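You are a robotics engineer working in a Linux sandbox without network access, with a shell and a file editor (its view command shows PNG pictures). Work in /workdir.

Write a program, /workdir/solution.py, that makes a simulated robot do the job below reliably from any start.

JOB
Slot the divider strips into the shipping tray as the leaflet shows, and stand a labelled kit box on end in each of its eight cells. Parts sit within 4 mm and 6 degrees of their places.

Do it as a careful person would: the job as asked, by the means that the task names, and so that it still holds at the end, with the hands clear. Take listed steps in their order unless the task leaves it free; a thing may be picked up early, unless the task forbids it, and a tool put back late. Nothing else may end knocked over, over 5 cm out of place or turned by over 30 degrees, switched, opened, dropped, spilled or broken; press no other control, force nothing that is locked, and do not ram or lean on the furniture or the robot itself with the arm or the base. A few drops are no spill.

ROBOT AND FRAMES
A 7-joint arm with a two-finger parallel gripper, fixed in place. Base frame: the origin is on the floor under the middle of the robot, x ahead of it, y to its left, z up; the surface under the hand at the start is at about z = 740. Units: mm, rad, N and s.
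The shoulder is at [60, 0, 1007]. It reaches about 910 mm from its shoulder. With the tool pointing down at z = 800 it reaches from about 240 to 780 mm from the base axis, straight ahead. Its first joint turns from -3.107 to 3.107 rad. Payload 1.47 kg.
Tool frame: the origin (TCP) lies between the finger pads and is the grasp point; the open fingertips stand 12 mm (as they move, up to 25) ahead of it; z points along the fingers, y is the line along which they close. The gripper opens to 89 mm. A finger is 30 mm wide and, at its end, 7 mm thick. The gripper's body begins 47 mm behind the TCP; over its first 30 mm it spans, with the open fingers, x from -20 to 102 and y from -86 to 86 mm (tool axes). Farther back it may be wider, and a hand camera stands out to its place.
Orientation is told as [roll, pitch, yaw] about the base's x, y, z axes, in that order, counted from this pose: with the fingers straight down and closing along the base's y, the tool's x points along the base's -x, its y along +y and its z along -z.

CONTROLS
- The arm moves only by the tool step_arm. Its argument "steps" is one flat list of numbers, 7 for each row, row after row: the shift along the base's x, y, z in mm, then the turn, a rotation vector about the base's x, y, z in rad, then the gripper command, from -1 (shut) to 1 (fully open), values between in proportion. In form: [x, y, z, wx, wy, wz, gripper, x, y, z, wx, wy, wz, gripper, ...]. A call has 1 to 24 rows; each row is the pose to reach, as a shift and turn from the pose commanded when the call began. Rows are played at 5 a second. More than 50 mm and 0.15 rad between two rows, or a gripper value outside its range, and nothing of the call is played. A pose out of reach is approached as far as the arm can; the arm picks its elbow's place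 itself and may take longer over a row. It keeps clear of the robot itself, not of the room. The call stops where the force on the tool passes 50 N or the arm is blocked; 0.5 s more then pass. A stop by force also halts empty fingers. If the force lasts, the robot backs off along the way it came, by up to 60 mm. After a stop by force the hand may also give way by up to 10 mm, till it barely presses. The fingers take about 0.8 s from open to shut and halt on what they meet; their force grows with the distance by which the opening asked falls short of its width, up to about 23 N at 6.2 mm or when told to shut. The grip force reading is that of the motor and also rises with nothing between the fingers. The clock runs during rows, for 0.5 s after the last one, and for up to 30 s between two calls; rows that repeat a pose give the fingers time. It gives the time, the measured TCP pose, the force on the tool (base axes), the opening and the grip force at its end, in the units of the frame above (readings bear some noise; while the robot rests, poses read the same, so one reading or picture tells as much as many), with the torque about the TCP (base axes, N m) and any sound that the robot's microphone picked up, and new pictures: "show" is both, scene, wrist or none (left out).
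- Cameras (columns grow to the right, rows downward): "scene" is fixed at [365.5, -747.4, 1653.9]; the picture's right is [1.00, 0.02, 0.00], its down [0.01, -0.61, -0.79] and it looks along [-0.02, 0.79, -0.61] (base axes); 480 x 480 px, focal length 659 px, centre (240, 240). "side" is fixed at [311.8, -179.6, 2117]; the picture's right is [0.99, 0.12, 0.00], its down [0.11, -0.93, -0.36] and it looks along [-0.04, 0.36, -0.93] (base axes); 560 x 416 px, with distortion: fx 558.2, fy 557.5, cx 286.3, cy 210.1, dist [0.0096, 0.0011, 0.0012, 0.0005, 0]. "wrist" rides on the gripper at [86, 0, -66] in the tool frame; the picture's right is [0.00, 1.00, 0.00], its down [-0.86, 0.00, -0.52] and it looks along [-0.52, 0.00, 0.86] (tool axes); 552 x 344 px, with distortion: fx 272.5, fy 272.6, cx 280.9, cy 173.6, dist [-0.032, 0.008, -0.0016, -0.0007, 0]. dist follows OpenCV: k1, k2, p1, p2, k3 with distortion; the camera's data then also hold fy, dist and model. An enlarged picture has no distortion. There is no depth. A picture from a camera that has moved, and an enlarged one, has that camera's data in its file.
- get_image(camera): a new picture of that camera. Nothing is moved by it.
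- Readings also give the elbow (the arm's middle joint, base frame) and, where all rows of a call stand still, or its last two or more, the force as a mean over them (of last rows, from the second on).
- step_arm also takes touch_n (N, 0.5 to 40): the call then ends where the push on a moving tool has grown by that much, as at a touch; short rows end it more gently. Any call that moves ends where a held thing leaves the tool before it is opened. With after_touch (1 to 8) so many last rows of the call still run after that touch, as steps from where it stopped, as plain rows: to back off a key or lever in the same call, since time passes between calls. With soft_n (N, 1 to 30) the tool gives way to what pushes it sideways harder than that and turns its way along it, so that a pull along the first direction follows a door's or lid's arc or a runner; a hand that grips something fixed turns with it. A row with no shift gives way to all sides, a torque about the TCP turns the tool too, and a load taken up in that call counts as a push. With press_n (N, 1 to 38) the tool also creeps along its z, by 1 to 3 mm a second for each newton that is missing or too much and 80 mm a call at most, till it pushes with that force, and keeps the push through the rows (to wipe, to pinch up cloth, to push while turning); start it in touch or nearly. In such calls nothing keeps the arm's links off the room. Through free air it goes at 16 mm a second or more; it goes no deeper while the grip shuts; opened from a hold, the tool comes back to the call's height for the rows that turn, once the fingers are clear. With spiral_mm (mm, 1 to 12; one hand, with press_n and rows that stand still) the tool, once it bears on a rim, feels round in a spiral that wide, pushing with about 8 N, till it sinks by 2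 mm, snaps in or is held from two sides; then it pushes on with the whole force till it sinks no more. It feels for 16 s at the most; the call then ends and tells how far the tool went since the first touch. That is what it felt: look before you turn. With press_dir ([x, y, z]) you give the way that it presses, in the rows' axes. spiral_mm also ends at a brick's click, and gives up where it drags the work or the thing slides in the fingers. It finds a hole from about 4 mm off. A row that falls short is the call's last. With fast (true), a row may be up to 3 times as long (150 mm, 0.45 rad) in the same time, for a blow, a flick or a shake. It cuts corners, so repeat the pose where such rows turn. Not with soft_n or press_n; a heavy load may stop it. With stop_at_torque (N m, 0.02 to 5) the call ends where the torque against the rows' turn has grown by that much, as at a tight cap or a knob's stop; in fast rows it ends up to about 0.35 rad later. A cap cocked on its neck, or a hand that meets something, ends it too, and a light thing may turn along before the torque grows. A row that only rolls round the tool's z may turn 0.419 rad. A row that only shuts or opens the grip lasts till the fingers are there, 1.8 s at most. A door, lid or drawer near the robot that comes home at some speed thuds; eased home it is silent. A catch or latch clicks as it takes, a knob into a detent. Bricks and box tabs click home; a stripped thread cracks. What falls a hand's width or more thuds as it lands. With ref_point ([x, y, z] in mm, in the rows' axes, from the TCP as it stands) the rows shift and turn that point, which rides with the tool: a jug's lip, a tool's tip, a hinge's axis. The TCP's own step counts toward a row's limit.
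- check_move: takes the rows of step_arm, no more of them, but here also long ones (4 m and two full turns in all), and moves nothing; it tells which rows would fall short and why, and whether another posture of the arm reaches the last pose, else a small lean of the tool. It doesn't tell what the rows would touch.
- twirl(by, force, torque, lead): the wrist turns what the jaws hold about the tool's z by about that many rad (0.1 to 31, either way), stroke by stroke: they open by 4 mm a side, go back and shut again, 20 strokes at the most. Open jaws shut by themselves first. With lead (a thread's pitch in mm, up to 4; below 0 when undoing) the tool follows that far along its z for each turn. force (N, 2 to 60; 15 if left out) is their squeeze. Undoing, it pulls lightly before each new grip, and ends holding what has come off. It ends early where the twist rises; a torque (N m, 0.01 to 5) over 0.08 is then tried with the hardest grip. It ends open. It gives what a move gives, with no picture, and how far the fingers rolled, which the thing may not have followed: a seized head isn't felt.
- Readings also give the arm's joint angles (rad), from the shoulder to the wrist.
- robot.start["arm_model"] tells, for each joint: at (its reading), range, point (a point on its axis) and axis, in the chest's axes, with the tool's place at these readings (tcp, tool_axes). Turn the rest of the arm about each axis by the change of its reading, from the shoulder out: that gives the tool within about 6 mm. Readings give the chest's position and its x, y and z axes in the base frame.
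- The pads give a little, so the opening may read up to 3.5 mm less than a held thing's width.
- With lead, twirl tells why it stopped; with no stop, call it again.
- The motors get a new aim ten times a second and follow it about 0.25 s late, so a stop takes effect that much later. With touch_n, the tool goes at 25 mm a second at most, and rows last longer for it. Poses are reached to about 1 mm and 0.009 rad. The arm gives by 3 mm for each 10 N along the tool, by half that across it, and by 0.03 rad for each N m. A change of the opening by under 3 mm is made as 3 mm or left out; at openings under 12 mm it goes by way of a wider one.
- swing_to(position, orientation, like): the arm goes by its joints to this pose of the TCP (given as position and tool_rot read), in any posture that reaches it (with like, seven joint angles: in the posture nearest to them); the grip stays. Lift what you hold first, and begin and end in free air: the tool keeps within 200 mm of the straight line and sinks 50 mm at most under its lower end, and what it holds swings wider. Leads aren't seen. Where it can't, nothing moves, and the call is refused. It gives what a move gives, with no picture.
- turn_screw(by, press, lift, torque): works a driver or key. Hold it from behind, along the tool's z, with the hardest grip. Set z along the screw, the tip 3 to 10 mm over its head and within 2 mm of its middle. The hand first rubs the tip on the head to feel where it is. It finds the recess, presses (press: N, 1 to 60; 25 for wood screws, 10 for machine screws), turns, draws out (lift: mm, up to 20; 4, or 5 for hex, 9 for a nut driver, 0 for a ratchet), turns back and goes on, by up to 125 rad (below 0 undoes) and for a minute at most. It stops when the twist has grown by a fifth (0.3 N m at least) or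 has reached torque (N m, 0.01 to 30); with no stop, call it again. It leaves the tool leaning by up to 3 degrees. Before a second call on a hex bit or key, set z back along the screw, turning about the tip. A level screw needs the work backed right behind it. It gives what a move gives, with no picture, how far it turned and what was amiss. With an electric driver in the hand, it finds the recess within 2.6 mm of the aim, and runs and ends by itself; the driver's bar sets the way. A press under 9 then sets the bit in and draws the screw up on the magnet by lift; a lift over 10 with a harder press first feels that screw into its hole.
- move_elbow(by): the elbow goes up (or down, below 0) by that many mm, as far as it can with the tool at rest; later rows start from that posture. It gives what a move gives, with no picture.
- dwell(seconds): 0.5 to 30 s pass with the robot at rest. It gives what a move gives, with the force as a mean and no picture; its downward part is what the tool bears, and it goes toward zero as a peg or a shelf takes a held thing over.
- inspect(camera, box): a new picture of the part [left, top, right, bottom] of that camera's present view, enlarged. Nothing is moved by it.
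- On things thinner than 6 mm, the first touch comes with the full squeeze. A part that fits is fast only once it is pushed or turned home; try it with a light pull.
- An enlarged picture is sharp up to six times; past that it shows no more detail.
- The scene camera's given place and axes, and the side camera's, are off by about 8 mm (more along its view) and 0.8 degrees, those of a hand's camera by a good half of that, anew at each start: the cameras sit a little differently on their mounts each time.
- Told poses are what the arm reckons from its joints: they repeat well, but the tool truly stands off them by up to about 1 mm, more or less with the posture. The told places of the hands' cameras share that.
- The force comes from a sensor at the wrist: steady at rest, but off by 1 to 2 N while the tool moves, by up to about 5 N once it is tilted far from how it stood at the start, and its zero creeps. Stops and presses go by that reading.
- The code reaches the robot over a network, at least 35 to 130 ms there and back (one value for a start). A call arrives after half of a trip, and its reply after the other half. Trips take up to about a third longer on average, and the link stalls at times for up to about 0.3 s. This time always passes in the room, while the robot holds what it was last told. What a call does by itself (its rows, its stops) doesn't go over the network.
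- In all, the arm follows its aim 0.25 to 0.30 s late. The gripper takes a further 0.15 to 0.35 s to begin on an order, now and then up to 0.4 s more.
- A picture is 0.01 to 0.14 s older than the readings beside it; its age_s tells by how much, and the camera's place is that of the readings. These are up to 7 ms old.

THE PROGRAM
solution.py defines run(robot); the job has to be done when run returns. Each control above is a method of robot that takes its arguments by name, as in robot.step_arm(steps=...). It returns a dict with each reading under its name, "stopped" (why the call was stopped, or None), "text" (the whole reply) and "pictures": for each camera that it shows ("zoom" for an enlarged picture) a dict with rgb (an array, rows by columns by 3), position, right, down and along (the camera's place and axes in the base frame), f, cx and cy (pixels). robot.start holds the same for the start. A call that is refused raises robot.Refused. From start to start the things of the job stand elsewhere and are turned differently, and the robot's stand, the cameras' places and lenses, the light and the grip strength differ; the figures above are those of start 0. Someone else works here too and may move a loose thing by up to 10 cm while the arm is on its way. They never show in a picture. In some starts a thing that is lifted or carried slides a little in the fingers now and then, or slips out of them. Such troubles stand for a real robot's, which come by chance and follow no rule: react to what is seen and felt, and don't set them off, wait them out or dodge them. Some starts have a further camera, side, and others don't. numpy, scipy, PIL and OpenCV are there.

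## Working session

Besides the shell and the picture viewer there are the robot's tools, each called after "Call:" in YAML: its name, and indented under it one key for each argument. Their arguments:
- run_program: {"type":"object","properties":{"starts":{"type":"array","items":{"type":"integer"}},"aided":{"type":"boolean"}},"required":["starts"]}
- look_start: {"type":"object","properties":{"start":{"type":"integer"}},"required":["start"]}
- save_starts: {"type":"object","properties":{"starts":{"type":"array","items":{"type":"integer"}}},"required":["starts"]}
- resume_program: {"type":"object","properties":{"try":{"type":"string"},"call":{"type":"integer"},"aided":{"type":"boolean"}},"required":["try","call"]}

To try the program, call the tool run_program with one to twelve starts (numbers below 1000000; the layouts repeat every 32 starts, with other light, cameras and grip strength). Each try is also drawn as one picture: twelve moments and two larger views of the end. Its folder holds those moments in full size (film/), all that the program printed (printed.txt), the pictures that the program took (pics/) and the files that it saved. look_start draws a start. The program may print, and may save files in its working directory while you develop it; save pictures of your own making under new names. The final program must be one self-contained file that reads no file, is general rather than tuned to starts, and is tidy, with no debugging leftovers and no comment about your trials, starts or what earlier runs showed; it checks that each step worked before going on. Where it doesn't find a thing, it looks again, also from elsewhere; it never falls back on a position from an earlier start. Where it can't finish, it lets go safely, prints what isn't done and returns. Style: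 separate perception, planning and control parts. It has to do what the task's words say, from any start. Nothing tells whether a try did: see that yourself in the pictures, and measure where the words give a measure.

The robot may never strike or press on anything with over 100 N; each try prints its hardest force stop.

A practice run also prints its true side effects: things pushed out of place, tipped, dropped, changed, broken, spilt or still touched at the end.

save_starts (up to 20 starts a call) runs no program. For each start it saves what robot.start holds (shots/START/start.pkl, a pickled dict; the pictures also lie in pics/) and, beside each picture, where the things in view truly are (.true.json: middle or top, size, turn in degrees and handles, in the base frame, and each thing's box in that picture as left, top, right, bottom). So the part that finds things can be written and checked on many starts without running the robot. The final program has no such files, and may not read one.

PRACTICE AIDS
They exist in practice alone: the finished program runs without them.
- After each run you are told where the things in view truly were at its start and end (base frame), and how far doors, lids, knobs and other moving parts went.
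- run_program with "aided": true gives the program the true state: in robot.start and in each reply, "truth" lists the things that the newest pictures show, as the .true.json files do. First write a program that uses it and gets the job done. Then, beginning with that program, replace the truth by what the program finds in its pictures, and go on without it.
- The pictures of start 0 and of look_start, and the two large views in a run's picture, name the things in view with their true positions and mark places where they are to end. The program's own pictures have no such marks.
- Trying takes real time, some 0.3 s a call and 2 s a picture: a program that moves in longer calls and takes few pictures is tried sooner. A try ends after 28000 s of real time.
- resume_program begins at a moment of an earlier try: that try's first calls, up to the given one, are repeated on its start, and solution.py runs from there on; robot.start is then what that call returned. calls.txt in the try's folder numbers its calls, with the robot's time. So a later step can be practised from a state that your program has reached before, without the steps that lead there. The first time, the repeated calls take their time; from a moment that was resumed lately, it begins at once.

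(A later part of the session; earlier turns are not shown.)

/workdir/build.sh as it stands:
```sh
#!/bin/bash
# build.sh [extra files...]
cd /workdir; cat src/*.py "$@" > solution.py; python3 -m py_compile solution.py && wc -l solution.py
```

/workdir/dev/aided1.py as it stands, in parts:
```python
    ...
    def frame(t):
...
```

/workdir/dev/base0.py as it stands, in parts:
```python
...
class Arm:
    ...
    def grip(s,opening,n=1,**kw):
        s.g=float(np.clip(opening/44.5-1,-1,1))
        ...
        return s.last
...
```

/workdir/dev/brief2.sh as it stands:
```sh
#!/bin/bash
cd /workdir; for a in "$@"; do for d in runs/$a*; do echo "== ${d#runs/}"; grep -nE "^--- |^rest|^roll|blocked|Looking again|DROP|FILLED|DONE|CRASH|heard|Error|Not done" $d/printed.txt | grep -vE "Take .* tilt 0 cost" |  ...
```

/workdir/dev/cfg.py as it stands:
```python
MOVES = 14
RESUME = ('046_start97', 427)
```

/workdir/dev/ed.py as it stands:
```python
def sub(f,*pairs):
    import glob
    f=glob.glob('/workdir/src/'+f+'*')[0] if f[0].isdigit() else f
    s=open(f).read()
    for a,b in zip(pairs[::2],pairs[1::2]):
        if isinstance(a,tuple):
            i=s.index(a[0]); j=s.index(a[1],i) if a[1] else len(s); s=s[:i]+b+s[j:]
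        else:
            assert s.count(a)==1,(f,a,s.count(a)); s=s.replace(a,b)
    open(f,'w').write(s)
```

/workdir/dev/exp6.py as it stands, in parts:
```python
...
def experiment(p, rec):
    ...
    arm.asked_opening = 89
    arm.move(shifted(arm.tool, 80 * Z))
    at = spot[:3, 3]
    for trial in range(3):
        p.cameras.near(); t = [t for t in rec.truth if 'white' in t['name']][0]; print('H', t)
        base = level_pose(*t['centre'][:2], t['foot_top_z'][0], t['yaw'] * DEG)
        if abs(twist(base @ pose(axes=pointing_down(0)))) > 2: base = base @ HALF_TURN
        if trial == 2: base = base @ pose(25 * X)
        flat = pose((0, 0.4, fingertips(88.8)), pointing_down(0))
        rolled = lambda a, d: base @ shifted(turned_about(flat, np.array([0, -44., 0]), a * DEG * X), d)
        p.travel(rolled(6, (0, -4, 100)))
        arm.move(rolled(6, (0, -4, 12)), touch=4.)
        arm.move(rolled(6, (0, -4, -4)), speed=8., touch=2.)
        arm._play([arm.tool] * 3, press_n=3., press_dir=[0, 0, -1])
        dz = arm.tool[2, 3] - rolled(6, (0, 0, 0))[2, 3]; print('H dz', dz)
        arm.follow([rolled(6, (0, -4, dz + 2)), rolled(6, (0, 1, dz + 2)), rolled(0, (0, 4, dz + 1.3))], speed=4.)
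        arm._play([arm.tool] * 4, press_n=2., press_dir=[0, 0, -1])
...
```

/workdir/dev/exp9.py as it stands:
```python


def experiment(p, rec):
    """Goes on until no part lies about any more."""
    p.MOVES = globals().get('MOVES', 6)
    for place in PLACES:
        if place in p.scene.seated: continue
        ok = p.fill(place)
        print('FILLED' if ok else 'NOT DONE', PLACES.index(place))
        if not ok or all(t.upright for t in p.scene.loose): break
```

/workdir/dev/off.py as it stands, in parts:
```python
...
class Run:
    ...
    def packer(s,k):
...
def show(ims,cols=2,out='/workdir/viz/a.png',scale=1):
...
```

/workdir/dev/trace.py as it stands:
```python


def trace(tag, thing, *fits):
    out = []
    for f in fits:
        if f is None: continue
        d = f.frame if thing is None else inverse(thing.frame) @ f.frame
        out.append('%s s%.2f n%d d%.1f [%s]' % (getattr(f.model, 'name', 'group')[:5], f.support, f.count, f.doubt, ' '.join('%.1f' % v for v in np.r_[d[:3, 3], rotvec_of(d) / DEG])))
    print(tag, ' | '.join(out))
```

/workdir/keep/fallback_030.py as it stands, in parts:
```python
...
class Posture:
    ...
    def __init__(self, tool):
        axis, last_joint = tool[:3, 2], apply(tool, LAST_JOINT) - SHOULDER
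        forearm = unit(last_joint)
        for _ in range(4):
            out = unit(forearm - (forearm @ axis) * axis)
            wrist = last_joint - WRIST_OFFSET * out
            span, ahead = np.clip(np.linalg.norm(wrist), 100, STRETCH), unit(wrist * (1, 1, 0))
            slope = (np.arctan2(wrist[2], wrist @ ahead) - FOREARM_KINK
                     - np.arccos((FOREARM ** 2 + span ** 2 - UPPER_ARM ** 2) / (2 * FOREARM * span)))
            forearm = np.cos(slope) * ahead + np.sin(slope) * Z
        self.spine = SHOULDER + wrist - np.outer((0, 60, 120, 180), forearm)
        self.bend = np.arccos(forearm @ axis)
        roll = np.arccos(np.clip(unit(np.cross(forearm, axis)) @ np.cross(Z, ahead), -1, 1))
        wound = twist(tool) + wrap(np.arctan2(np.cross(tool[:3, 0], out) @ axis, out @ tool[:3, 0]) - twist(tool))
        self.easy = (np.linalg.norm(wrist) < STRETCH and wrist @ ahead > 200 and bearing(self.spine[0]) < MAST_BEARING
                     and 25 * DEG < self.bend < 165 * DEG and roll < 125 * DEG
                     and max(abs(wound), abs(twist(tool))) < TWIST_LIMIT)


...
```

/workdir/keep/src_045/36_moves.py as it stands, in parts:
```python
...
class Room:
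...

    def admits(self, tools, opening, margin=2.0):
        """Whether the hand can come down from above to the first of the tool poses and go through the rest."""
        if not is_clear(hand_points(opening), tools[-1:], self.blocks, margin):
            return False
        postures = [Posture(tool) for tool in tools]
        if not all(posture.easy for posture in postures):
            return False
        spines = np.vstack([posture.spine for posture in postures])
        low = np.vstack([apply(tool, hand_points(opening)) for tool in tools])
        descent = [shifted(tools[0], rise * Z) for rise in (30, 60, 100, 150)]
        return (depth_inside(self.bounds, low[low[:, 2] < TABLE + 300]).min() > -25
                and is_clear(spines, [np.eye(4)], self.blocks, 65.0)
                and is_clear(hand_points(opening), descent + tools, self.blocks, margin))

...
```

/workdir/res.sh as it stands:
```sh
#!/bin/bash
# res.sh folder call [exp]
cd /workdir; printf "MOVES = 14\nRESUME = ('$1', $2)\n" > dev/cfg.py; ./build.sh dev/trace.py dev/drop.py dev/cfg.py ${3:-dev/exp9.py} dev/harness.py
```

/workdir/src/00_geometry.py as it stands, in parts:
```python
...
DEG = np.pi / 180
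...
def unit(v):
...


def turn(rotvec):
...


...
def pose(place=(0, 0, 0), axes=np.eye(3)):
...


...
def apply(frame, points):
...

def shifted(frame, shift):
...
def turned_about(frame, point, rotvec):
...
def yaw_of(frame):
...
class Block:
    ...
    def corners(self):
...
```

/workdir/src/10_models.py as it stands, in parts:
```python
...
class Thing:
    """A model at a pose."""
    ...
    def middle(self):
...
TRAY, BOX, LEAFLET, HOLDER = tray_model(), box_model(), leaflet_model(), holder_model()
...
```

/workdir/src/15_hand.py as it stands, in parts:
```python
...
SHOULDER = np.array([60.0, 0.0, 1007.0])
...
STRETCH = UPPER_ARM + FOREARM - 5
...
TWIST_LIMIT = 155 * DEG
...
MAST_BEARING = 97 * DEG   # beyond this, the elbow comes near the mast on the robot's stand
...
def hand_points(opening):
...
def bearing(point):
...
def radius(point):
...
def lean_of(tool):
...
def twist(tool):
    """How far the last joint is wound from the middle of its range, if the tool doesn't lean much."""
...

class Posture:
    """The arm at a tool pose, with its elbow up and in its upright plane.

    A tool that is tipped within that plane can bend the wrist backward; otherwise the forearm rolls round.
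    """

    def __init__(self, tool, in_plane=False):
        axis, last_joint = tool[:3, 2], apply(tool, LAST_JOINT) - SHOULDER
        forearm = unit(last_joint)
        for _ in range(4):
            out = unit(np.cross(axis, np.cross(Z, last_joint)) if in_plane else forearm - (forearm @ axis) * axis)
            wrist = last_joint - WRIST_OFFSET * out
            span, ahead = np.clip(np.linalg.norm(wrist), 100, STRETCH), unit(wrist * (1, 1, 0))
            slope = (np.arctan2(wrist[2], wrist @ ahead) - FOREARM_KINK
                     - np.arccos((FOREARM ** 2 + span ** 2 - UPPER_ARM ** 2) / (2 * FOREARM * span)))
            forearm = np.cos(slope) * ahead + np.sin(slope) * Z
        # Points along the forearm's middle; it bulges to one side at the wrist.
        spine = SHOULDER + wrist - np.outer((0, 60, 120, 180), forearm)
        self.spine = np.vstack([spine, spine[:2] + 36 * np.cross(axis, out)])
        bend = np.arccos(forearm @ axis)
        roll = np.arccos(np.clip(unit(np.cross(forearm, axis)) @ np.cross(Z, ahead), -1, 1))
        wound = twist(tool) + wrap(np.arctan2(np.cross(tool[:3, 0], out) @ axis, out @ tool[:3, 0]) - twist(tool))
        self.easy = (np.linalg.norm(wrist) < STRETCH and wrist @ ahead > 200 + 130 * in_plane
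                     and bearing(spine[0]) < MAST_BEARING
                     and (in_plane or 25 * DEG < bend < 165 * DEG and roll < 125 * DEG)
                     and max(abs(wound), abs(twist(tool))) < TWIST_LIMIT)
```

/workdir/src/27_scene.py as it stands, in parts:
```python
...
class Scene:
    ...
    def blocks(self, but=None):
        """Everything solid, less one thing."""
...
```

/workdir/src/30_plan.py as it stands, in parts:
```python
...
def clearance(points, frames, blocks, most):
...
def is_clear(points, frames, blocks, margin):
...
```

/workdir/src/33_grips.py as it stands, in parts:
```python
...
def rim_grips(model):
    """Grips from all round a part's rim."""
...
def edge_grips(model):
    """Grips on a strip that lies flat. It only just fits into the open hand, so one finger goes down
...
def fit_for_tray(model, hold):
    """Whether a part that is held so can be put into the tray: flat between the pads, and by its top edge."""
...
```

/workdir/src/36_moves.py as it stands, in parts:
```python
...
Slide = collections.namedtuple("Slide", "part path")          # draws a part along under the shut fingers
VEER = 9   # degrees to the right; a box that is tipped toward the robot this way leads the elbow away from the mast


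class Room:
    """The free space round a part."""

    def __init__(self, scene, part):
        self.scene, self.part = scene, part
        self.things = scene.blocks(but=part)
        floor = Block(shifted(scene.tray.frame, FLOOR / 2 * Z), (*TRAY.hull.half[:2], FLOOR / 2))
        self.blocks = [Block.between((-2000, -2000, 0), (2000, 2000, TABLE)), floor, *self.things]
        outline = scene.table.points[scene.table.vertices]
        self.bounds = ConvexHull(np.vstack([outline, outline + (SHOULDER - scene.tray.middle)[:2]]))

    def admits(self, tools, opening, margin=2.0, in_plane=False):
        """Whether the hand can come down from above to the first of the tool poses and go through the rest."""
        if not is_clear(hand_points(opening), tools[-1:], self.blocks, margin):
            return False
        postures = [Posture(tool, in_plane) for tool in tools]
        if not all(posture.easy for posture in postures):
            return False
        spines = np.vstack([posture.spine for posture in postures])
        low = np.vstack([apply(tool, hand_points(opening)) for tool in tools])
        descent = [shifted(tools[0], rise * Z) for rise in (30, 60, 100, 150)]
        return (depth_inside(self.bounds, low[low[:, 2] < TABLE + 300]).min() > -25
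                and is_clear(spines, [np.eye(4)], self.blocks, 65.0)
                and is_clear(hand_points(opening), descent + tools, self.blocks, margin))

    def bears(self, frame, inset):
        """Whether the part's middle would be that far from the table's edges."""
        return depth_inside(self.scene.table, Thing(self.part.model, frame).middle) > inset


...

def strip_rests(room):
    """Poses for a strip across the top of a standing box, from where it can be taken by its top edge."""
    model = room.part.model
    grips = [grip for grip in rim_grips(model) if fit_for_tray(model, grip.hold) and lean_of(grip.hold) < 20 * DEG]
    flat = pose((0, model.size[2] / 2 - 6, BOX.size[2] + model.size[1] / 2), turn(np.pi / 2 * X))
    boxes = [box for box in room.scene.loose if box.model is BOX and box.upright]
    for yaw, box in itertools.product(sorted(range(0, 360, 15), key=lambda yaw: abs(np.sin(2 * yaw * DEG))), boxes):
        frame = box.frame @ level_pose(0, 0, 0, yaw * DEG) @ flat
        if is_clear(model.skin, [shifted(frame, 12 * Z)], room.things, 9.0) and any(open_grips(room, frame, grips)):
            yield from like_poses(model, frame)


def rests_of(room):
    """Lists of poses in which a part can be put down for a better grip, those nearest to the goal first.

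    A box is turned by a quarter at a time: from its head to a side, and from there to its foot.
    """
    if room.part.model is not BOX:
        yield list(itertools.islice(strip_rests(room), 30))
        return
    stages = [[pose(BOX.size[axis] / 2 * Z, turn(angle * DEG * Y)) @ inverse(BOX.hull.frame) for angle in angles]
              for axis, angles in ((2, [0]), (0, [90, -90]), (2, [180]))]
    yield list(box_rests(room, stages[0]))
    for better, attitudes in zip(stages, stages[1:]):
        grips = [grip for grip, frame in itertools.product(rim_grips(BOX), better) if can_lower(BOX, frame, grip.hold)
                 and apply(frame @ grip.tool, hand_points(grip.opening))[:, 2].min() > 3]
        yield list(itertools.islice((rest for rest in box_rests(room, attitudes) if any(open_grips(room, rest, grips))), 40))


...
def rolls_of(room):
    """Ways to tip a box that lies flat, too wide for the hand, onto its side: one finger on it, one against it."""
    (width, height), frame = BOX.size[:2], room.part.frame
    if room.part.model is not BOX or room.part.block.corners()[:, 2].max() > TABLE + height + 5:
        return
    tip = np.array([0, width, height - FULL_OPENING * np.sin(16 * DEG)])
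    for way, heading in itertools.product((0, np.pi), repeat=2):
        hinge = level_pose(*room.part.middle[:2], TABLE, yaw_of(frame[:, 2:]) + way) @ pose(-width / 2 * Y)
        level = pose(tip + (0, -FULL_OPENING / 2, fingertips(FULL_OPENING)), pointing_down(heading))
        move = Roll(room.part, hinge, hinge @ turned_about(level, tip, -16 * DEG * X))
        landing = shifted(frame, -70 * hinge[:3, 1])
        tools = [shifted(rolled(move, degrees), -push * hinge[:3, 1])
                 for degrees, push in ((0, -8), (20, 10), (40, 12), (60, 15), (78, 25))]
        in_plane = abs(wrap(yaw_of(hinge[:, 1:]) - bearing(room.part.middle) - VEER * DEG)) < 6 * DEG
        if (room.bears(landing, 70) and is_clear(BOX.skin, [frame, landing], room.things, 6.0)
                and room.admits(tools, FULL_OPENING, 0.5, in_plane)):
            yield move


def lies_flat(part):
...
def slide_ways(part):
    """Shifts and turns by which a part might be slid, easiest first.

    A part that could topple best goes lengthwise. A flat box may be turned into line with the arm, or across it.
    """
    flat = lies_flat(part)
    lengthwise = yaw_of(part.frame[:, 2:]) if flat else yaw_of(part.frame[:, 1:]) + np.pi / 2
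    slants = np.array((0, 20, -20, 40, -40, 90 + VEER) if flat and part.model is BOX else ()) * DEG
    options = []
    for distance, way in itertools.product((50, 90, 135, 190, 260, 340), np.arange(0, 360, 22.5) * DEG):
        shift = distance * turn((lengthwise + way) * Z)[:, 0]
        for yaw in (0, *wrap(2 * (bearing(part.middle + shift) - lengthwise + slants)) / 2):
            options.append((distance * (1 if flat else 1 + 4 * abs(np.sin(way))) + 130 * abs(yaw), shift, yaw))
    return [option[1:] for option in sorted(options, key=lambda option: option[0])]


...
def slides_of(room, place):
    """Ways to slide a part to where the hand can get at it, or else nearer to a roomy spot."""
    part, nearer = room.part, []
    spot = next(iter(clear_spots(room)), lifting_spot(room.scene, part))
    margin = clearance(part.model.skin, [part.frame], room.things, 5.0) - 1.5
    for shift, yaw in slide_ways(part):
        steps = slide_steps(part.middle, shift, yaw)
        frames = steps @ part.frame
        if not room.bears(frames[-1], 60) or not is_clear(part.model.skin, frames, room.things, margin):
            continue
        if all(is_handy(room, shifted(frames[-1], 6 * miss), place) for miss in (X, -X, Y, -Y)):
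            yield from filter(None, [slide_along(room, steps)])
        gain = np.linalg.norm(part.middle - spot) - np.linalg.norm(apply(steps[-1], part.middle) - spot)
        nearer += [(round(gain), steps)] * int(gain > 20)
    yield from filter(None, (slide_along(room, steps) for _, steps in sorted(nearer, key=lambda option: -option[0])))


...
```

View /workdir/viz/a.png

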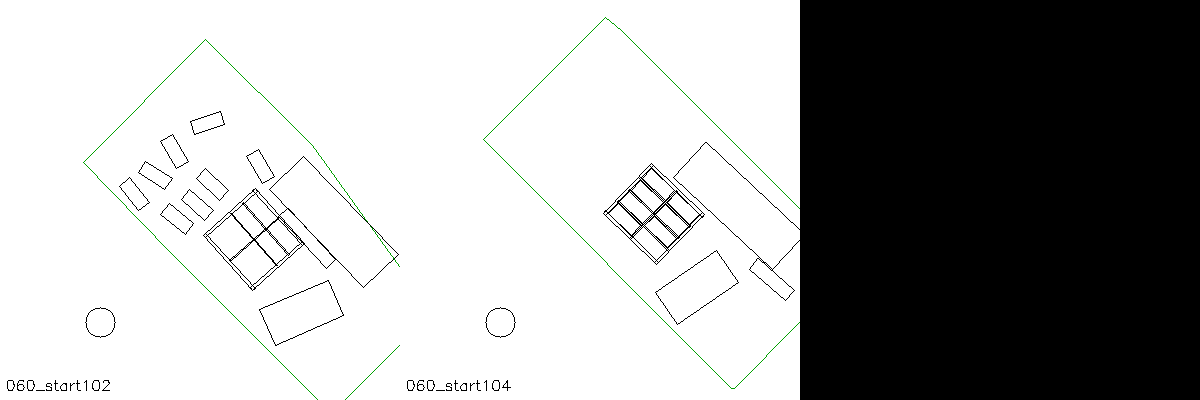

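```bash
cd /workdir && cat > /tmp/e.py <<'EOF'
exec(open('/workdir/dev/ed.py').read())
sub('36', ("def strip_rests", "    flat = pose((0"), '''def strip_rests(room, grips):
    """Poses for a strip across the top of a standing box, from where it can be taken with one of the grips."""
    model = room.part.model
''',
("    A box is turned by a quarter", "    stages = "), '''    A box is turned by a quarter at a time: from its head to a side, and from there to its foot. A strip is best laid
    with its top edge toward the hand, or else so that it can be taken by both edges and turned round.
    """
    model = room.part.model
    if model is not BOX:
        by_top = [grip for grip in rim_grips(model) if fit_for_tray(model, grip.hold) and lean_of(grip.hold) < 20 * DEG]
        for grips, count in ((by_top, 30), (edge_grips(model)[:1], 200)):
            yield list(itertools.islice(strip_rests(room, grips), count))
        return
''',
"""        gain = np.linalg.norm(part.middle - spot) - np.linalg.norm(apply(steps[-1], part.middle) - spot)
""","""        start, end = part.middle, part.middle + shift
        gain = max(np.linalg.norm(start - spot) - np.linalg.norm(end - spot), radius(start) - max(radius(end), 660))
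""", "int(gain > 20)", "int(gain > 15)")
EOF
python3 /tmp/e.py && python3 dev/t13.py 060_start102 060_start104; grep -nE "^---|Looking" runs/060_start102/printed.txt | tail -4;  grep -B3 -m1 "no beige" runs/060_start102/printed.txt | cut -c1-80; grep -B4 -m1 "no kit" runs/060_start104/printed.txt | cut -c1-80
```

```text
060_start102 FAIL 4s
060_start104 S50 S50 T30>60 T0| 5s
204:--- place 1 Take [303.57 316.92 892.  ] tilt 90 cost 12 open 26.0 depth None lean 90 
237:--- place 2 Take [657.12  18.64 789.  ] tilt 0 cost 0 open 20.0 depth None lean 0 
265:Looking again: no beige strip is there to be taken.
297:Looking again: no beige strip is there to be taken.
  #217 t441 [509.3, 184.8, 990.3] [0.002, -0.002, 2.3] [0.0, 0.7, -0.3] 88.9 
confirm tray s0.96 n941 d0.1 [0.2 0.4 0.0 0.0 0.0 -0.2]
at place beige s0.97 n482 d0.3 [0.5 -0.2 1.2 -0.1 0.5 0.1]
Looking again: no beige strip is there to be taken.
  #508 t890 [557.1, 281.4, 999.8] [-0.005, -0.005, 2.37] [0.2, 0.2, -0.3] 88.9 
  #510 t892 [508.6, 231.1, 1009.3] [-0.005, -0.005, 2.37] [0.2, 0.0, -0.4] 88.9 
confirm tray s0.82 n523 d0.1 [0.2 -0.2 0.0 0.0 0.0 0.1]
at place kit b s0.79 n557 d0.4 [-0.6 0.0 -0.2 -0.1 -0.3 -0.3]
Looking again: no kit box is there to be taken.
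```

View /workdir/viz/a.png

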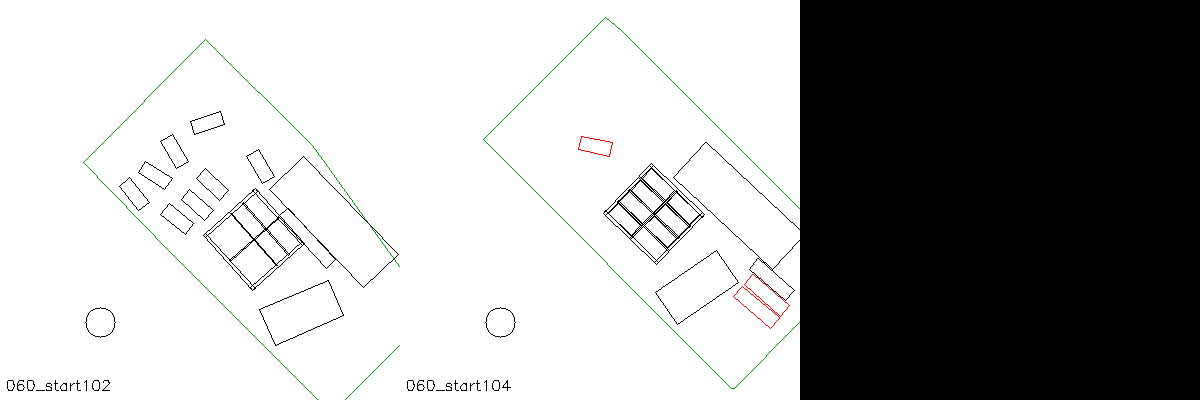

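```bash
cd /workdir && cat >> dev/t19.py <<'EOF'
if len(sys.argv)>2:
    print(sorted({(round(apply(g.tool,12*Z)[0]),round(apply(g.tool,12*Z)[2]),round(np.degrees(np.arctan2(g.tool[0,2],g.tool[2,2])))) for g in G}))
    rests=list(rests_of(room))[1]; c=collections.Counter()
    for g in G:
        for rest in rests:
            tool=rest@g.tool
            c[(Posture(tool).easy, is_clear(hand_points(g.opening),[shifted(tool,9*Z)],room.blocks,2.))]+=1
    print(len(rests),c)
EOF
python3 dev/t19.py 060_start102 x | tail -7
```

```text
    [48.  0. -2.] [-0.26  0.    0.97] 28 26.0
    [45.  0. 18.] [0. 0. 1.] 24 26.0
rests 16 0
rests 0 0
[75, 8, 0]
[(45, 10, -30), (45, 10, -15), (45, 10, 0), (45, 30, -30), (45, 30, -15), (45, 30, 0), (95, 10, -15), (95, 10, 0), (95, 30, -15), (95, 30, 0)]
0 Counter()
```

```bash
cd /workdir && sed -i 's/(edge_grips(model)\[:1\], 200)/([grip for grip in edge_grips(model) if grip.cost < 75], 200)/' src/36_moves.py && python3 dev/t19.py 060_start102 x | tail -5;  python3 dev/t13.py 060_start102
```

```text
rests 16 0
rests 130 10
[75, 8, 0]
[(45, 10, -30), (45, 10, -15), (45, 10, 0), (45, 30, -30), (45, 30, -15), (45, 30, 0), (95, 10, -15), (95, 10, 0), (95, 30, -15), (95, 30, 0)]
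130 Counter({(np.False_, False): 3108, (np.True_, False): 670, (np.False_, True): 606, (np.True_, True): 36})
060_start102 T28>90 T0d10>0 T90| T0| T0| T0| T0| T0| T0| T4| T0| 40s
```

```bash
cd /workdir && grep -A2 -m1 "no beige" runs/060_start102/printed.txt | cut -c1-60; grep -A2 -m1 "no kit" runs/060_start104/printed.txt | cut -c1-60; ./res.sh 060_start102 219
```

```text
Looking again: no beige strip is there to be taken.
  #220 t448 [509.5, 184.4, 1109.4] [0.0, 0.0, 2.3] [0.0, 0.5
  #221 t452 [456.4, 213.5, 1110.1] [0.0, 0.0, -1.077] [0.1, 
Looking again: no kit box is there to be taken.
  #513 t894 [508.2, 230.6, 1110.1] [0.003, 0.002, 2.37] [-0.
  #514 t898 [427.7, 259.4, 1109.6] [0.004, 0.002, -0.956] [0
2400 solution.py
```

Call:
resume_program:
  try: "060_start102"
  call: 219
  aided: true

```text
start 102: the program ran to its end; ended at 772 s after 149 calls; force stops 0; side effects: none; picture: runs/061_start102/film.png
truly, at the start (base frame, mm): shipping tray middle [536.0, 257.0, 775.0], turned -47.0 degrees; white divider strip middle [607.0, -2.0, 789.0], turned -67.0 degrees; beige divider strip middle [662.0, 22.0, 789.0], turned -67.0 degrees; beige divider strip middle [717.0, 45.0, 789.0], turned -67.0 degrees; beige divider strip middle [772.0, 69.0, 789.0], turned -67.0 degrees; labelled kit box middle [299.0, 322.0, 815.0], turned -40.0 degrees; labelled kit box middle [362.0, 365.0, 815.0], turned -41.0 degrees; labelled kit box middle [409.0, 429.0, 815.0], turned -43.0 degrees; labelled kit box middle [558.0, 485.0, 815.0], turned -59.0 degrees; labelled kit box middle [167.0, 399.0, 815.0], turned -51.0 degrees; labelled kit box middle [232.0, 457.0, 815.0], turned -32.0 degrees; labelled kit box middle [292.0,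 531.0, 815.0], turned -60.0 degrees; labelled kit box middle [394.0, 620.0, 815.0], turned 18.0 degrees; strip holder middle [689.0, 34.0, 751.0], turned -67.0 degrees
truly, at the end (base frame, mm): shipping tray middle [537.0, 258.0, 775.0], turned -48.0 degrees; white divider strip middle [538.0, 257.0, 791.0], turned 42.0 degrees; beige divider strip middle [538.0, 257.0, 791.0], turned -48.0 degrees; beige divider strip middle [501.0, 223.0, 791.0], turned -48.0 degrees; beige divider strip middle [575.0, 291.0, 791.0], turned -48.0 degrees; labelled kit box middle [299.0, 322.0, 815.0], turned -39.0 degrees; labelled kit box middle [362.0, 365.0, 815.0], turned -41.0 degrees; labelled kit box middle [409.0, 429.0, 815.0], turned -43.0 degrees; labelled kit box middle [558.0, 485.0, 815.0], turned -59.0 degrees; labelled kit box middle [167.0, 399.0, 815.0], turned -51.0 degrees; labelled kit box middle [232.0, 457.0, 815.0], turned -32.0 degrees; labelled kit box middle [297.0, 535.0, 815.0], turned -66.0 degrees; labelled kit box middle [394.0, 620.0, 815.0], turned 18.0 degrees; strip holder middle [684.0, 31.0, 751.0], turned -67.0 degrees; leaflet middle [802.0, 328.0, 873.0], turned -46.0 degrees
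```

```bash
cd /workdir && dev/brief2.sh 061; ./res.sh 060_start104 512
```

```text
== 061_start102
32:--- place 3 Take [702.07 261.98 780.82] tilt 155 cost 107 open 26.0 depth None lean 28 
38:rest [292.92 283.13 892.  ] tilt 90 lean 90 
48:--- place 3 Take [301.01 326.02 892.  ] tilt 90 cost 82 open 89.0 depth 10 lean 0 
58:rest [428.93 630.61 892.  ] tilt 90 lean 0 
66:--- place 3 Take [385.58 618.18 892.  ] tilt 90 cost 12 open 26.0 depth None lean 90 
70:Looking again: the arm fell short of its goal.
130:--- place 3 Take [385.6  618.64 892.4 ] tilt 90 cost 14 open 26.0 depth None lean 90 
169:FILLED 3
2400 solution.py
```

Call:
resume_program:
  try: "060_start104"
  call: 512
  aided: true

```text
start 104: the program ran to its end; ended at 1376 s after 220 calls; force stops 0; side effects: none; picture: runs/062_start104/film.png
truly, at the start (base frame, mm): shipping tray middle [537.0, 337.0, 775.0], turned -44.0 degrees; white divider strip middle [597.0, 57.0, 789.0], turned -55.0 degrees; beige divider strip middle [646.0, 91.0, 789.0], turned -55.0 degrees; beige divider strip middle [695.0, 125.0, 789.0], turned -55.0 degrees; beige divider strip middle [745.0, 159.0, 789.0], turned -55.0 degrees; labelled kit box middle [279.0, 360.0, 815.0], turned -49.0 degrees; labelled kit box middle [346.0, 411.0, 815.0], turned -32.0 degrees; labelled kit box middle [406.0, 478.0, 815.0], turned -34.0 degrees; labelled kit box middle [475.0, 563.0, 815.0], turned -19.0 degrees; labelled kit box middle [192.0, 487.0, 815.0], turned -58.0 degrees; labelled kit box middle [234.0, 558.0, 815.0], turned -47.0 degrees; labelled kit box middle [297.0, 594.0, 815.0], turned -51.0 degrees; labelled kit box middle [442.0, 708.0, 815.0], turned -76.0 degrees
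truly, at the end (base frame, mm): shipping tray middle [537.0, 336.0, 775.0], turned -44.0 degrees; white divider strip middle [538.0, 336.0, 791.0], turned 46.0 degrees; beige divider strip middle [502.0, 300.0, 791.0], turned -44.0 degrees; beige divider strip middle [538.0, 336.0, 791.0], turned -44.0 degrees; beige divider strip middle [572.0, 372.0, 791.0], turned 136.0 degrees; labelled kit box middle [628.0, 352.0, 820.0], turned -44.0 degrees; labelled kit box middle [518.0, 392.0, 820.0], turned -44.0 degrees; labelled kit box middle [551.0, 428.0, 820.0], turned -44.0 degrees; labelled kit box middle [482.0, 357.0, 820.0], turned -44.0 degrees; labelled kit box middle [594.0, 317.0, 820.0], turned -45.0 degrees; labelled kit box middle [712.0, -47.0, 761.0], turned -130.0 degrees; labelled kit box middle [446.0, 320.0, 820.0], turned -45.0 degrees; labelled kit box middle [558.0, 282.0, 820.0], turned -44.0 degrees
```

```bash
cd /workdir && dev/brief2.sh 062
```

```text
== 062_start104
41:--- place 11 Slide [903.37 132.73 790.58] tilt 90 
76:--- place 11 Slide [889.42  86.36 789.72] tilt 90 
111:--- place 11 Slide [849.96  39.98 761.43] tilt 90 
147:--- place 11 Slide [761.24 -62.75 761.34] tilt 90 
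183:Looking again: no kit box is there to be taken.
205:Looking again: no kit box is there to be taken.
206:NOT DONE 11
```

```bash
cd /workdir && ./build.sh dev/trace.py >/dev/null; cat > dev/t20.py <<'EOF'
"""map of where a flat box is handy"""
exec(open('/workdir/dev/off.py').read())
d,_,k=sys.argv[1].partition(':'); R=Run(d); sc=R.packer(int(k or len(R.log)-1)).scene
part=[p for p in sc.loose if p.model is BOX and lies_flat(p)][0]; room=Room(sc,part)
im=np.full((800,800,3),255,np.uint8); P=lambda p:np.int32((np.array(p)[...,:2]*(1,-1)+(200,950))/1.6)
cv2.polylines(im,[P(sc.table.points[sc.table.vertices])],True,(0,160,0))
for b in sc.blocks(): cv2.polylines(im,[cv2.convexHull(P(b.corners()))],True,(0,0,0))
cv2.circle(im,tuple(map(int,P(SHOULDER))),30,(0,0,0))
L=yaw_of(part.frame[:,2:])
for x in range(-100,1000,40):
  for y in range(-300,900,40):
    p=np.array([x,y,part.middle[2]])
    if not room.bears(pose(p),60) or radius(p)>850 or clearance([p],[np.eye(4)],room.things+[sc.tray.block],100)<50: continue
    for sl in (0,20,-20,40,-40,60,-60,80,99):
        f=shifted(turned_about(part.frame,part.middle,(bearing(p)+sl*DEG-L)*Z),p-part.middle)
        there=copy.copy(room); there.part=Thing(BOX,f)
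        if any(rolls_of(there)):
            u=turn((bearing(p)+sl*DEG)*Z)[:,0]*18; cv2.line(im,tuple(map(int,P(p-u))),tuple(map(int,P(p+u))),(255,0,0) if sl!=99 else (0,0,255))
show([im],1)
EOF
time python3 dev/t20.py 062_start104
```

```text
real	0m5.474s
user	0m5.280s
sys	0m0.109s
```

View /workdir/viz/a.png

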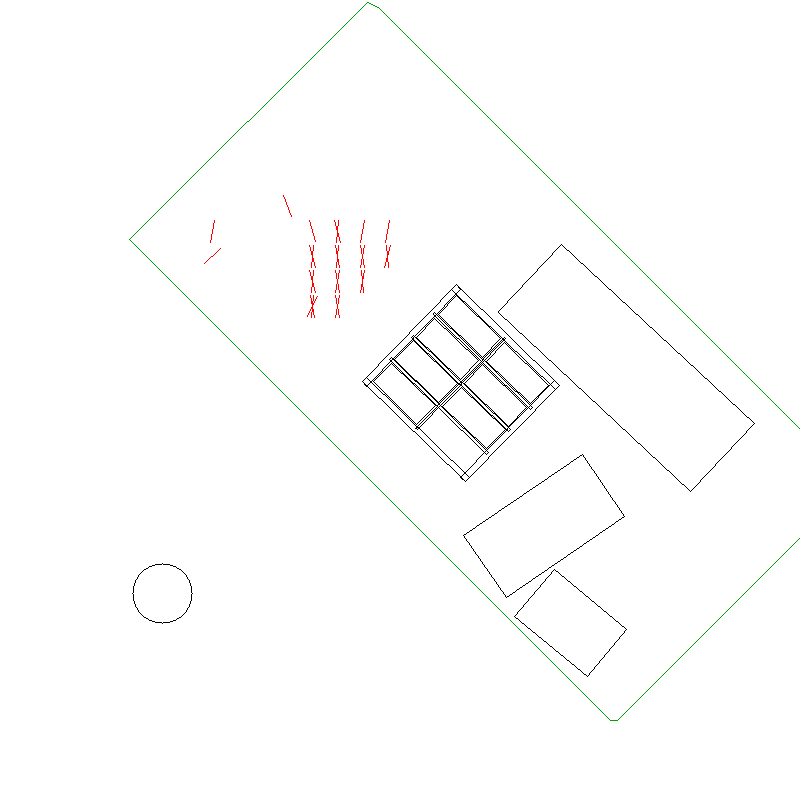

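```bash
cd /workdir && cat > /tmp/e.py <<'EOF'
exec(open('/workdir/dev/ed.py').read())
sub('15', ("class Posture:", "        axis, last_joint"), '''class Posture:
    """The arm at a tool pose, with its elbow up and in its upright plane."""

    def __init__(self, tool):
''',
"unit(np.cross(axis, np.cross(Z, last_joint)) if in_plane else forearm - (forearm @ axis) * axis)", "unit(forearm - (forearm @ axis) * axis)",
("        self.easy = ", None), '''        self.easy = (np.linalg.norm(wrist) < STRETCH and wrist @ ahead > 200 and bearing(spine[0]) < MAST_BEARING
                     and 25 * DEG < bend < 165 * DEG and roll < 125 * DEG
                     and max(abs(wound), abs(twist(tool))) < TWIST_LIMIT)


''')
sub('36', ("VEER = 9", "\n\nclass Room"), "",
"margin=2.0, in_plane=False):", "margin=2.0):", "Posture(tool, in_plane)", "Posture(tool)",
("        in_plane = abs(", "        if (room.bears(landing"), "",
"0.5, in_plane)", "0.5)", "(0, 20, -20, 40, -40, 90 + VEER)", "(0, 20, -20, 35, -35, 50)",
"turned into line with the arm, or across it.", "turned roughly into line with the arm.")
EOF
python3 /tmp/e.py && sed -n 1,14p src/36_moves.py && ./build.sh dev/trace.py dev/drop.py dev/exp12.py dev/harness.py
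```

```text
# ======================================================================================
# Planning: what to do next
# ======================================================================================

Take = collections.namedtuple("Take", "part grip")
Roll = collections.namedtuple("Roll", "part hinge tool")    # tips a flat box up about the x axis of `hinge`
Slide = collections.namedtuple("Slide", "part path")          # draws a part along under the shut fingers


class Room:
    """The free space round a part."""

    def __init__(self, scene, part):
        self.scene, self.part = scene, part
2388 solution.py
```

Call:
run_program:
  starts: [108,109,110,111,112,113,114,115]
  aided: true

```text
start 108: the program ran to its end; ended at 1156 s after 619 calls; force stops 0; side effects: none; picture: runs/063_start108/film.png
truly, at the start (base frame, mm): shipping tray middle [463.0, 283.0, 775.0], turned -49.0 degrees; white divider strip middle [568.0, 46.0, 789.0], turned -52.0 degrees; beige divider strip middle [615.0, 83.0, 789.0], turned -52.0 degrees; beige divider strip middle [662.0, 120.0, 789.0], turned -52.0 degrees; beige divider strip middle [709.0, 158.0, 789.0], turned -52.0 degrees; labelled kit box middle [219.0, 384.0, 815.0], turned -63.0 degrees; labelled kit box middle [297.0, 423.0, 815.0], turned -34.0 degrees; labelled kit box middle [351.0, 478.0, 815.0], turned -47.0 degrees; labelled kit box middle [406.0, 550.0, 815.0], turned -63.0 degrees; labelled kit box middle [115.0, 484.0, 815.0], turned -38.0 degrees; labelled kit box middle [152.0, 559.0, 815.0], turned -36.0 degrees; labelled kit box middle [224.0, 601.0, 815.0], turned -51.0 degrees; labelled kit box middle [294.0, 629.0, 815.0], turned -38.0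 degrees; leaflet middle [705.0, 403.0, 873.0], turned -46.0 degrees; strip holder middle [639.0, 102.0, 751.0], turned -52.0 degrees
truly, at the end (base frame, mm): shipping tray middle [463.0, 284.0, 775.0], turned -50.0 degrees; white divider strip middle [464.0, 285.0, 791.0], turned 40.0 degrees; beige divider strip middle [501.0, 316.0, 791.0], turned -50.0 degrees; beige divider strip middle [463.0, 284.0, 791.0], turned -50.0 degrees; beige divider strip middle [425.0, 252.0, 791.0], turned -50.0 degrees; labelled kit box middle [441.0, 195.0, 820.0], turned -50.0 degrees; labelled kit box middle [449.0, 340.0, 820.0], turned -50.0 degrees; labelled kit box middle [485.0, 374.0, 820.0], turned -49.0 degrees; labelled kit box middle [410.0, 309.0, 820.0], turned -49.0 degrees; labelled kit box middle [478.0, 229.0, 820.0], turned -50.0 degrees; labelled kit box middle [516.0, 262.0, 820.0], turned -50.0 degrees; labelled kit box middle [555.0, 293.0, 820.0], turned -49.0 degrees; labelled kit box middle [370.0, 277.0, 820.0], turned -49.0 degrees; leaflet middle [705.0, 403.0, 873.0], turned -46.0 degrees; strip holder middle [638.0, 101.0, 751.0], turned -52.0 degrees

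start 109: the program ran to its end; ended at 838 s after 491 calls; force stops 0; side effects: none; picture: runs/063_start109/film.png
truly, at the start (base frame, mm): shipping tray middle [520.0, 214.0, 775.0], turned -42.0 degrees; white divider strip middle [653.0, -35.0, 789.0], turned -50.0 degrees; beige divider strip middle [699.0, 4.0, 789.0], turned -50.0 degrees; beige divider strip middle [745.0, 42.0, 789.0], turned -50.0 degrees; beige divider strip middle [791.0, 81.0, 789.0], turned -50.0 degrees; labelled kit box middle [294.0, 290.0, 815.0], turned -49.0 degrees; labelled kit box middle [345.0, 375.0, 815.0], turned -45.0 degrees; labelled kit box middle [407.0, 420.0, 815.0], turned -35.0 degrees; labelled kit box middle [518.0, 472.0, 815.0], turned -46.0 degrees; labelled kit box middle [207.0, 394.0, 815.0], turned -25.0 degrees; labelled kit box middle [260.0, 454.0, 815.0], turned -46.0 degrees; labelled kit box middle [276.0, 531.0, 815.0], turned -38.0 degrees; labelled kit box middle [491.0, 610.0, 815.0], turned 79.0 degrees; strip holder middle [722.0, 23.0, 751.0], turned -50.0 degrees
truly, at the end (base frame, mm): shipping tray middle [520.0, 215.0, 775.0], turned -41.0 degrees; white divider strip middle [521.0, 215.0, 791.0], turned 49.0 degrees; beige divider strip middle [520.0, 215.0, 791.0], turned -41.0 degrees; beige divider strip middle [554.0, 253.0, 791.0], turned -41.0 degrees; beige divider strip middle [488.0, 178.0, 791.0], turned 139.0 degrees; labelled kit box middle [464.0, 231.0, 820.0], turned -42.0 degrees; labelled kit box middle [530.0, 307.0, 820.0], turned -42.0 degrees; labelled kit box middle [495.0, 268.0, 820.0], turned -42.0 degrees; labelled kit box middle [577.0, 198.0, 820.0], turned -42.0 degrees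; labelled kit box middle [611.0, 235.0, 820.0], turned -41.0 degrees; labelled kit box middle [430.0, 194.0, 820.0], turned -41.0 degrees; labelled kit box middle [544.0, 161.0, 820.0], turned -42.0 degrees; labelled kit box middle [510.0, 125.0, 820.0], turned -41.0 degrees; leaflet middle [776.0, 324.0, 873.0], turned -46.0 degrees

start 110: the program ran to its end; ended at 232 s after 99 calls; force stops 0; side effects: none; picture: runs/063_start110/film.png
truly, at the start (base frame, mm): shipping tray middle [367.0, 314.0, 775.0], turned -44.0 degrees; white divider strip middle [486.0, 49.0, 789.0], turned -40.0 degrees; beige divider strip middle [525.0, 95.0, 789.0], turned -40.0 degrees; beige divider strip middle [564.0, 141.0, 789.0], turned -40.0 degrees; beige divider strip middle [602.0, 187.0, 789.0], turned -40.0 degrees; labelled kit box middle [141.0, 349.0, 815.0], turned -41.0 degrees; labelled kit box middle [183.0, 462.0, 815.0], turned -51.0 degrees; labelled kit box middle [232.0, 520.0, 815.0], turned -44.0 degrees; labelled kit box middle [274.0, 585.0, 815.0], turned -66.0 degrees; labelled kit box middle [47.0, 463.0, 815.0], turned -49.0 degrees; labelled kit box middle [79.0, 562.0, 815.0], turned -65.0 degrees; labelled kit box middle [124.0, 638.0, 815.0], turned -52.0 degrees; labelled kit box middle [329.0, 662.0, 815.0], turned -71.0 degrees
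truly, at the end (base frame, mm): shipping tray middle [367.0, 314.0, 775.0], turned -44.0 degrees; white divider strip middle [460.0, 51.0, 764.0], turned -28.0 degrees; beige divider strip middle [525.0, 95.0, 789.0], turned -40.0 degrees; beige divider strip middle [564.0, 141.0, 789.0], turned -40.0 degrees; beige divider strip middle [602.0, 187.0, 789.0], turned -40.0 degrees; labelled kit box middle [141.0, 349.0, 815.0], turned -41.0 degrees; labelled kit box middle [183.0, 462.0, 815.0], turned -51.0 degrees; labelled kit box middle [232.0, 520.0, 815.0], turned -44.0 degrees; labelled kit box middle [274.0, 585.0, 815.0], turned -66.0 degrees; labelled kit box middle [47.0, 463.0, 815.0], turned -49.0 degrees; labelled kit box middle [79.0, 562.0, 815.0], turned -65.0 degrees; labelled kit box middle [124.0, 638.0, 815.0], turned -52.0 degrees; labelled kit box middle [329.0, 662.0, 815.0], turned -71.0 degrees; leaflet middle [583.0, 451.0, 873.0], turned -43.0 degrees; strip holder middle [544.0, 118.0, 751.0], turned -40.0 degrees

start 111: the program ran to its end; ended at 935 s after 521 calls; force stops 0; side effects: none; picture: runs/063_start111/film.png
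truly, at the start (base frame, mm): shipping tray middle [417.0, 283.0, 775.0], turned -42.0 degrees; white divider strip middle [557.0, 0.0, 789.0], turned -36.0 degrees; beige divider strip middle [592.0, 48.0, 789.0], turned -36.0 degrees; beige divider strip middle [627.0, 97.0, 789.0], turned -36.0 degrees; beige divider strip middle [663.0, 145.0, 789.0], turned -36.0 degrees; labelled kit box middle [153.0, 365.0, 815.0], turned -53.0 degrees; labelled kit box middle [207.0, 448.0, 815.0], turned -38.0 degrees; labelled kit box middle [264.0, 490.0, 815.0], turned -37.0 degrees; labelled kit box middle [343.0, 532.0, 815.0], turned -21.0 degrees; labelled kit box middle [36.0, 487.0, 815.0], turned -36.0 degrees; labelled kit box middle [117.0, 535.0, 815.0], turned -48.0 degrees; labelled kit box middle [172.0, 595.0, 815.0], turned -45.0 degrees; labelled kit box middle [256.0, 633.0, 815.0], turned -36.0 degrees; leaflet middle [630.0, 416.0, 873.0], turned -47.0 degrees
truly, at the end (base frame, mm): shipping tray middle [419.0, 285.0, 775.0], turned -42.0 degrees; white divider strip middle [419.0, 284.0, 791.0], turned 48.0 degrees; beige divider strip middle [385.0, 248.0, 791.0], turned -43.0 degrees; beige divider strip middle [453.0, 322.0, 791.0], turned -42.0 degrees; beige divider strip middle [419.0, 284.0, 791.0], turned -42.0 degrees; labelled kit box middle [328.0, 265.0, 820.0], turned -42.0 degrees; labelled kit box middle [396.0, 338.0, 820.0], turned -42.0 degrees; labelled kit box middle [430.0, 377.0, 820.0], turned -42.0 degrees; labelled kit box middle [363.0, 303.0, 820.0], turned -44.0 degrees; labelled kit box middle [407.0, 192.0, 820.0], turned -42.0 degrees; labelled kit box middle [508.0, 304.0, 820.0], turned -42.0 degrees;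 labelled kit box middle [475.0, 268.0, 820.0], turned -43.0 degrees; labelled kit box middle [440.0, 231.0, 820.0], turned -42.0 degrees; leaflet middle [630.0, 416.0, 873.0], turned -47.0 degrees

start 112: the program ran to its end; ended at 2227 s after 1236 calls; force stops 0; side effects: sh kit4 on the floor; sh kit5 on the floor; picture: runs/063_start112/film.png
truly, at the start (base frame, mm): shipping tray middle [472.0, 348.0, 775.0], turned -45.0 degrees; white divider strip middle [670.0, 42.0, 789.0], turned -13.0 degrees; beige divider strip middle [684.0, 101.0, 789.0], turned -13.0 degrees; beige divider strip middle [698.0, 159.0, 789.0], turned -13.0 degrees; beige divider strip middle [711.0, 217.0, 789.0], turned -13.0 degrees; labelled kit box middle [234.0, 402.0, 815.0], turned -47.0 degrees; labelled kit box middle [292.0, 448.0, 815.0], turned -39.0 degrees; labelled kit box middle [354.0, 510.0, 815.0], turned -63.0 degrees; labelled kit box middle [503.0, 587.0, 815.0], turned -28.0 degrees; labelled kit box middle [142.0, 505.0, 815.0], turned -41.0 degrees; labelled kit box middle [203.0, 565.0, 815.0], turned -55.0 degrees; labelled kit box middle [233.0, 636.0, 815.0], turned -51.0 degrees; labelled kit box middle [386.0, 689.0, 815.0], turned -33.0 degrees
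truly, at the end (base frame, mm): shipping tray middle [480.0, 331.0, 775.0], turned -44.0 degrees; white divider strip middle [481.0, 331.0, 791.0], turned 46.0 degrees; beige divider strip middle [480.0, 331.0, 791.0], turned -44.0 degrees; beige divider strip middle [446.0, 295.0, 791.0], turned 136.0 degrees; beige divider strip middle [516.0, 368.0, 791.0], turned 136.0 degrees; labelled kit box middle [425.0, 350.0, 820.0], turned -43.0 degrees; labelled kit box middle [461.0, 388.0, 820.0], turned -44.0 degrees; labelled kit box middle [495.0, 423.0, 820.0], turned -43.0 degrees; labelled kit box middle [571.0, 348.0, 820.0], turned -44.0 degrees; labelled kit box middle [-69.0, 422.0, 21.0], turned 166.0 degrees; labelled kit box middle [146.0, 286.0, 21.0], turned 95.0 degrees; labelled kit box middle [389.0, 315.0, 820.0], turned -43.0 degrees; labelled kit box middle [538.0, 313.0, 820.0], turned -45.0 degrees

start 113: the program ran to its end; ended at 836 s after 503 calls; force stops 0; side effects: none; picture: runs/063_start113/film.png
truly, at the start (base frame, mm): shipping tray middle [496.0, 284.0, 775.0], turned -45.0 degrees; white divider strip middle [595.0, -2.0, 789.0], turned -35.0 degrees; beige divider strip middle [630.0, 47.0, 789.0], turned -35.0 degrees; beige divider strip middle [664.0, 96.0, 789.0], turned -35.0 degrees; beige divider strip middle [699.0, 145.0, 789.0], turned -35.0 degrees; labelled kit box middle [273.0, 320.0, 815.0], turned -64.0 degrees; labelled kit box middle [321.0, 383.0, 815.0], turned -48.0 degrees; labelled kit box middle [373.0, 448.0, 815.0], turned -61.0 degrees; labelled kit box middle [414.0, 518.0, 815.0], turned -53.0 degrees; labelled kit box middle [174.0, 411.0, 815.0], turned -49.0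 degrees; labelled kit box middle [224.0, 486.0, 815.0], turned -50.0 degrees; labelled kit box middle [237.0, 566.0, 815.0], turned -47.0 degrees; labelled kit box middle [406.0, 643.0, 815.0], turned -43.0 degrees
truly, at the end (base frame, mm): shipping tray middle [497.0, 284.0, 775.0], turned -45.0 degrees; white divider strip middle [498.0, 285.0, 791.0], turned 45.0 degrees; beige divider strip middle [463.0, 249.0, 791.0], turned -45.0 degrees; beige divider strip middle [497.0, 285.0, 791.0], turned -45.0 degrees; beige divider strip middle [532.0, 320.0, 791.0], turned -45.0 degrees; labelled kit box middle [405.0, 269.0, 820.0], turned -46.0 degrees; labelled kit box middle [477.0, 339.0, 820.0], turned -44.0 degrees; labelled kit box middle [512.0, 376.0, 820.0], turned -44.0 degrees; labelled kit box middle [442.0, 307.0, 820.0], turned -44.0 degrees; labelled kit box middle [519.0, 230.0, 820.0], turned -44.0 degrees; labelled kit box middle [589.0, 300.0, 820.0], turned -45.0 degrees; labelled kit box middle [553.0, 264.0, 820.0], turned -45.0 degrees; labelled kit box middle [482.0, 192.0, 820.0], turned -46.0 degrees; leaflet middle [716.0, 409.0, 873.0], turned -43.0 degrees

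start 114: the program ran to its end; ended at 1309 s after 730 calls; force stops 0; side effects: sh cross0 is still touched; picture: runs/063_start114/film.png
truly, at the start (base frame, mm): shipping tray middle [381.0, 283.0, 775.0], turned -32.0 degrees; white divider strip middle [552.0, 20.0, 789.0], turned -32.0 degrees; beige divider strip middle [584.0, 71.0, 789.0], turned -32.0 degrees; beige divider strip middle [615.0, 122.0, 789.0], turned -32.0 degrees; beige divider strip middle [647.0, 173.0, 789.0], turned -32.0 degrees; labelled kit box middle [154.0, 352.0, 815.0], turned -42.0 degrees; labelled kit box middle [182.0, 424.0, 815.0], turned -32.0 degrees; labelled kit box middle [243.0, 483.0, 815.0], turned -64.0 degrees; labelled kit box middle [373.0, 572.0, 815.0], turned -57.0 degrees; labelled kit box middle [59.0, 481.0, 815.0], turned -54.0 degrees; labelled kit box middle [101.0, 535.0, 815.0], turned -48.0 degrees; labelled kit box middle [156.0, 590.0, 815.0], turned -37.0 degrees; labelled kit box middle [293.0, 683.0, 815.0], turned -72.0 degrees
truly, at the end (base frame, mm): shipping tray middle [389.0, 280.0, 775.0], turned -33.0 degrees; white divider strip middle [389.0, 279.0, 791.0], turned 57.0 degrees; beige divider strip middle [201.0, 282.0, 742.0], turned -123.0 degrees; beige divider strip middle [416.0, 322.0, 791.0], turned -33.0 degrees; beige divider strip middle [389.0, 279.0, 791.0], turned -33.0 degrees; labelled kit box middle [145.0, 365.0, 815.0], turned -38.0 degrees; labelled kit box middle [183.0, 424.0, 815.0], turned -32.0 degrees; labelled kit box middle [243.0, 483.0, 815.0], turned -64.0 degrees; labelled kit box middle [373.0, 572.0, 815.0], turned -57.0 degrees; labelled kit box middle [59.0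, 481.0, 815.0], turned -54.0 degrees; labelled kit box middle [101.0, 535.0, 815.0], turned -48.0 degrees; labelled kit box middle [156.0, 590.0, 815.0], turned -37.0 degrees; labelled kit box middle [293.0, 683.0, 815.0], turned -72.0 degrees; leaflet middle [634.0, 412.0, 873.0], turned -43.0 degrees

start 115: the program ran to its end; ended at 1844 s after 953 calls; force stops 0; side effects: none; picture: runs/063_start115/film.png
truly, at the start (base frame, mm): shipping tray middle [446.0, 300.0, 775.0], turned -43.0 degrees; white divider strip middle [556.0, 61.0, 789.0], turned -66.0 degrees; beige divider strip middle [611.0, 85.0, 789.0], turned -66.0 degrees; beige divider strip middle [666.0, 109.0, 789.0], turned -66.0 degrees; beige divider strip middle [721.0, 133.0, 789.0], turned -66.0 degrees; labelled kit box middle [236.0, 378.0, 815.0], turned -49.0 degrees; labelled kit box middle [281.0, 451.0, 815.0], turned -45.0 degrees; labelled kit box middle [324.0, 502.0, 815.0], turned -45.0 degrees; labelled kit box middle [475.0, 554.0, 815.0], turned -23.0 degrees; labelled kit box middle [116.0, 458.0, 815.0], turned -45.0 degrees; labelled kit box middle [157.0, 558.0, 815.0], turned -49.0 degrees; labelled kit box middle [227.0, 582.0, 815.0], turned -49.0 degrees; labelled kit box middle [350.0, 646.0, 815.0], turned -50.0 degrees
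truly, at the end (base frame, mm): shipping tray middle [449.0, 299.0, 775.0], turned -43.0 degrees; white divider strip middle [449.0, 300.0, 791.0], turned 47.0 degrees; beige divider strip middle [449.0, 299.0, 791.0], turned -43.0 degrees; beige divider strip middle [484.0, 336.0, 791.0], turned -43.0 degrees; beige divider strip middle [415.0, 263.0, 791.0], turned -43.0 degrees; labelled kit box middle [472.0, 244.0, 820.0], turned -44.0 degrees; labelled kit box middle [462.0, 391.0, 820.0], turned -43.0 degrees; labelled kit box middle [427.0, 353.0, 820.0], turned -43.0 degrees; labelled kit box middle [540.0, 316.0, 820.0], turned -43.0 degrees; labelled kit box middle [506.0, 282.0, 820.0], turned -43.0 degrees; labelled kit box middle [358.0, 283.0, 820.0], turned -44.0 degrees; labelled kit box middle [394.0, 318.0, 820.0], turned -43.0 degrees; labelled kit box middle [436.0, 210.0, 820.0], turned -43.0 degrees; leaflet middle [737.0, 359.0, 873.0], turned -46.0 degrees
```

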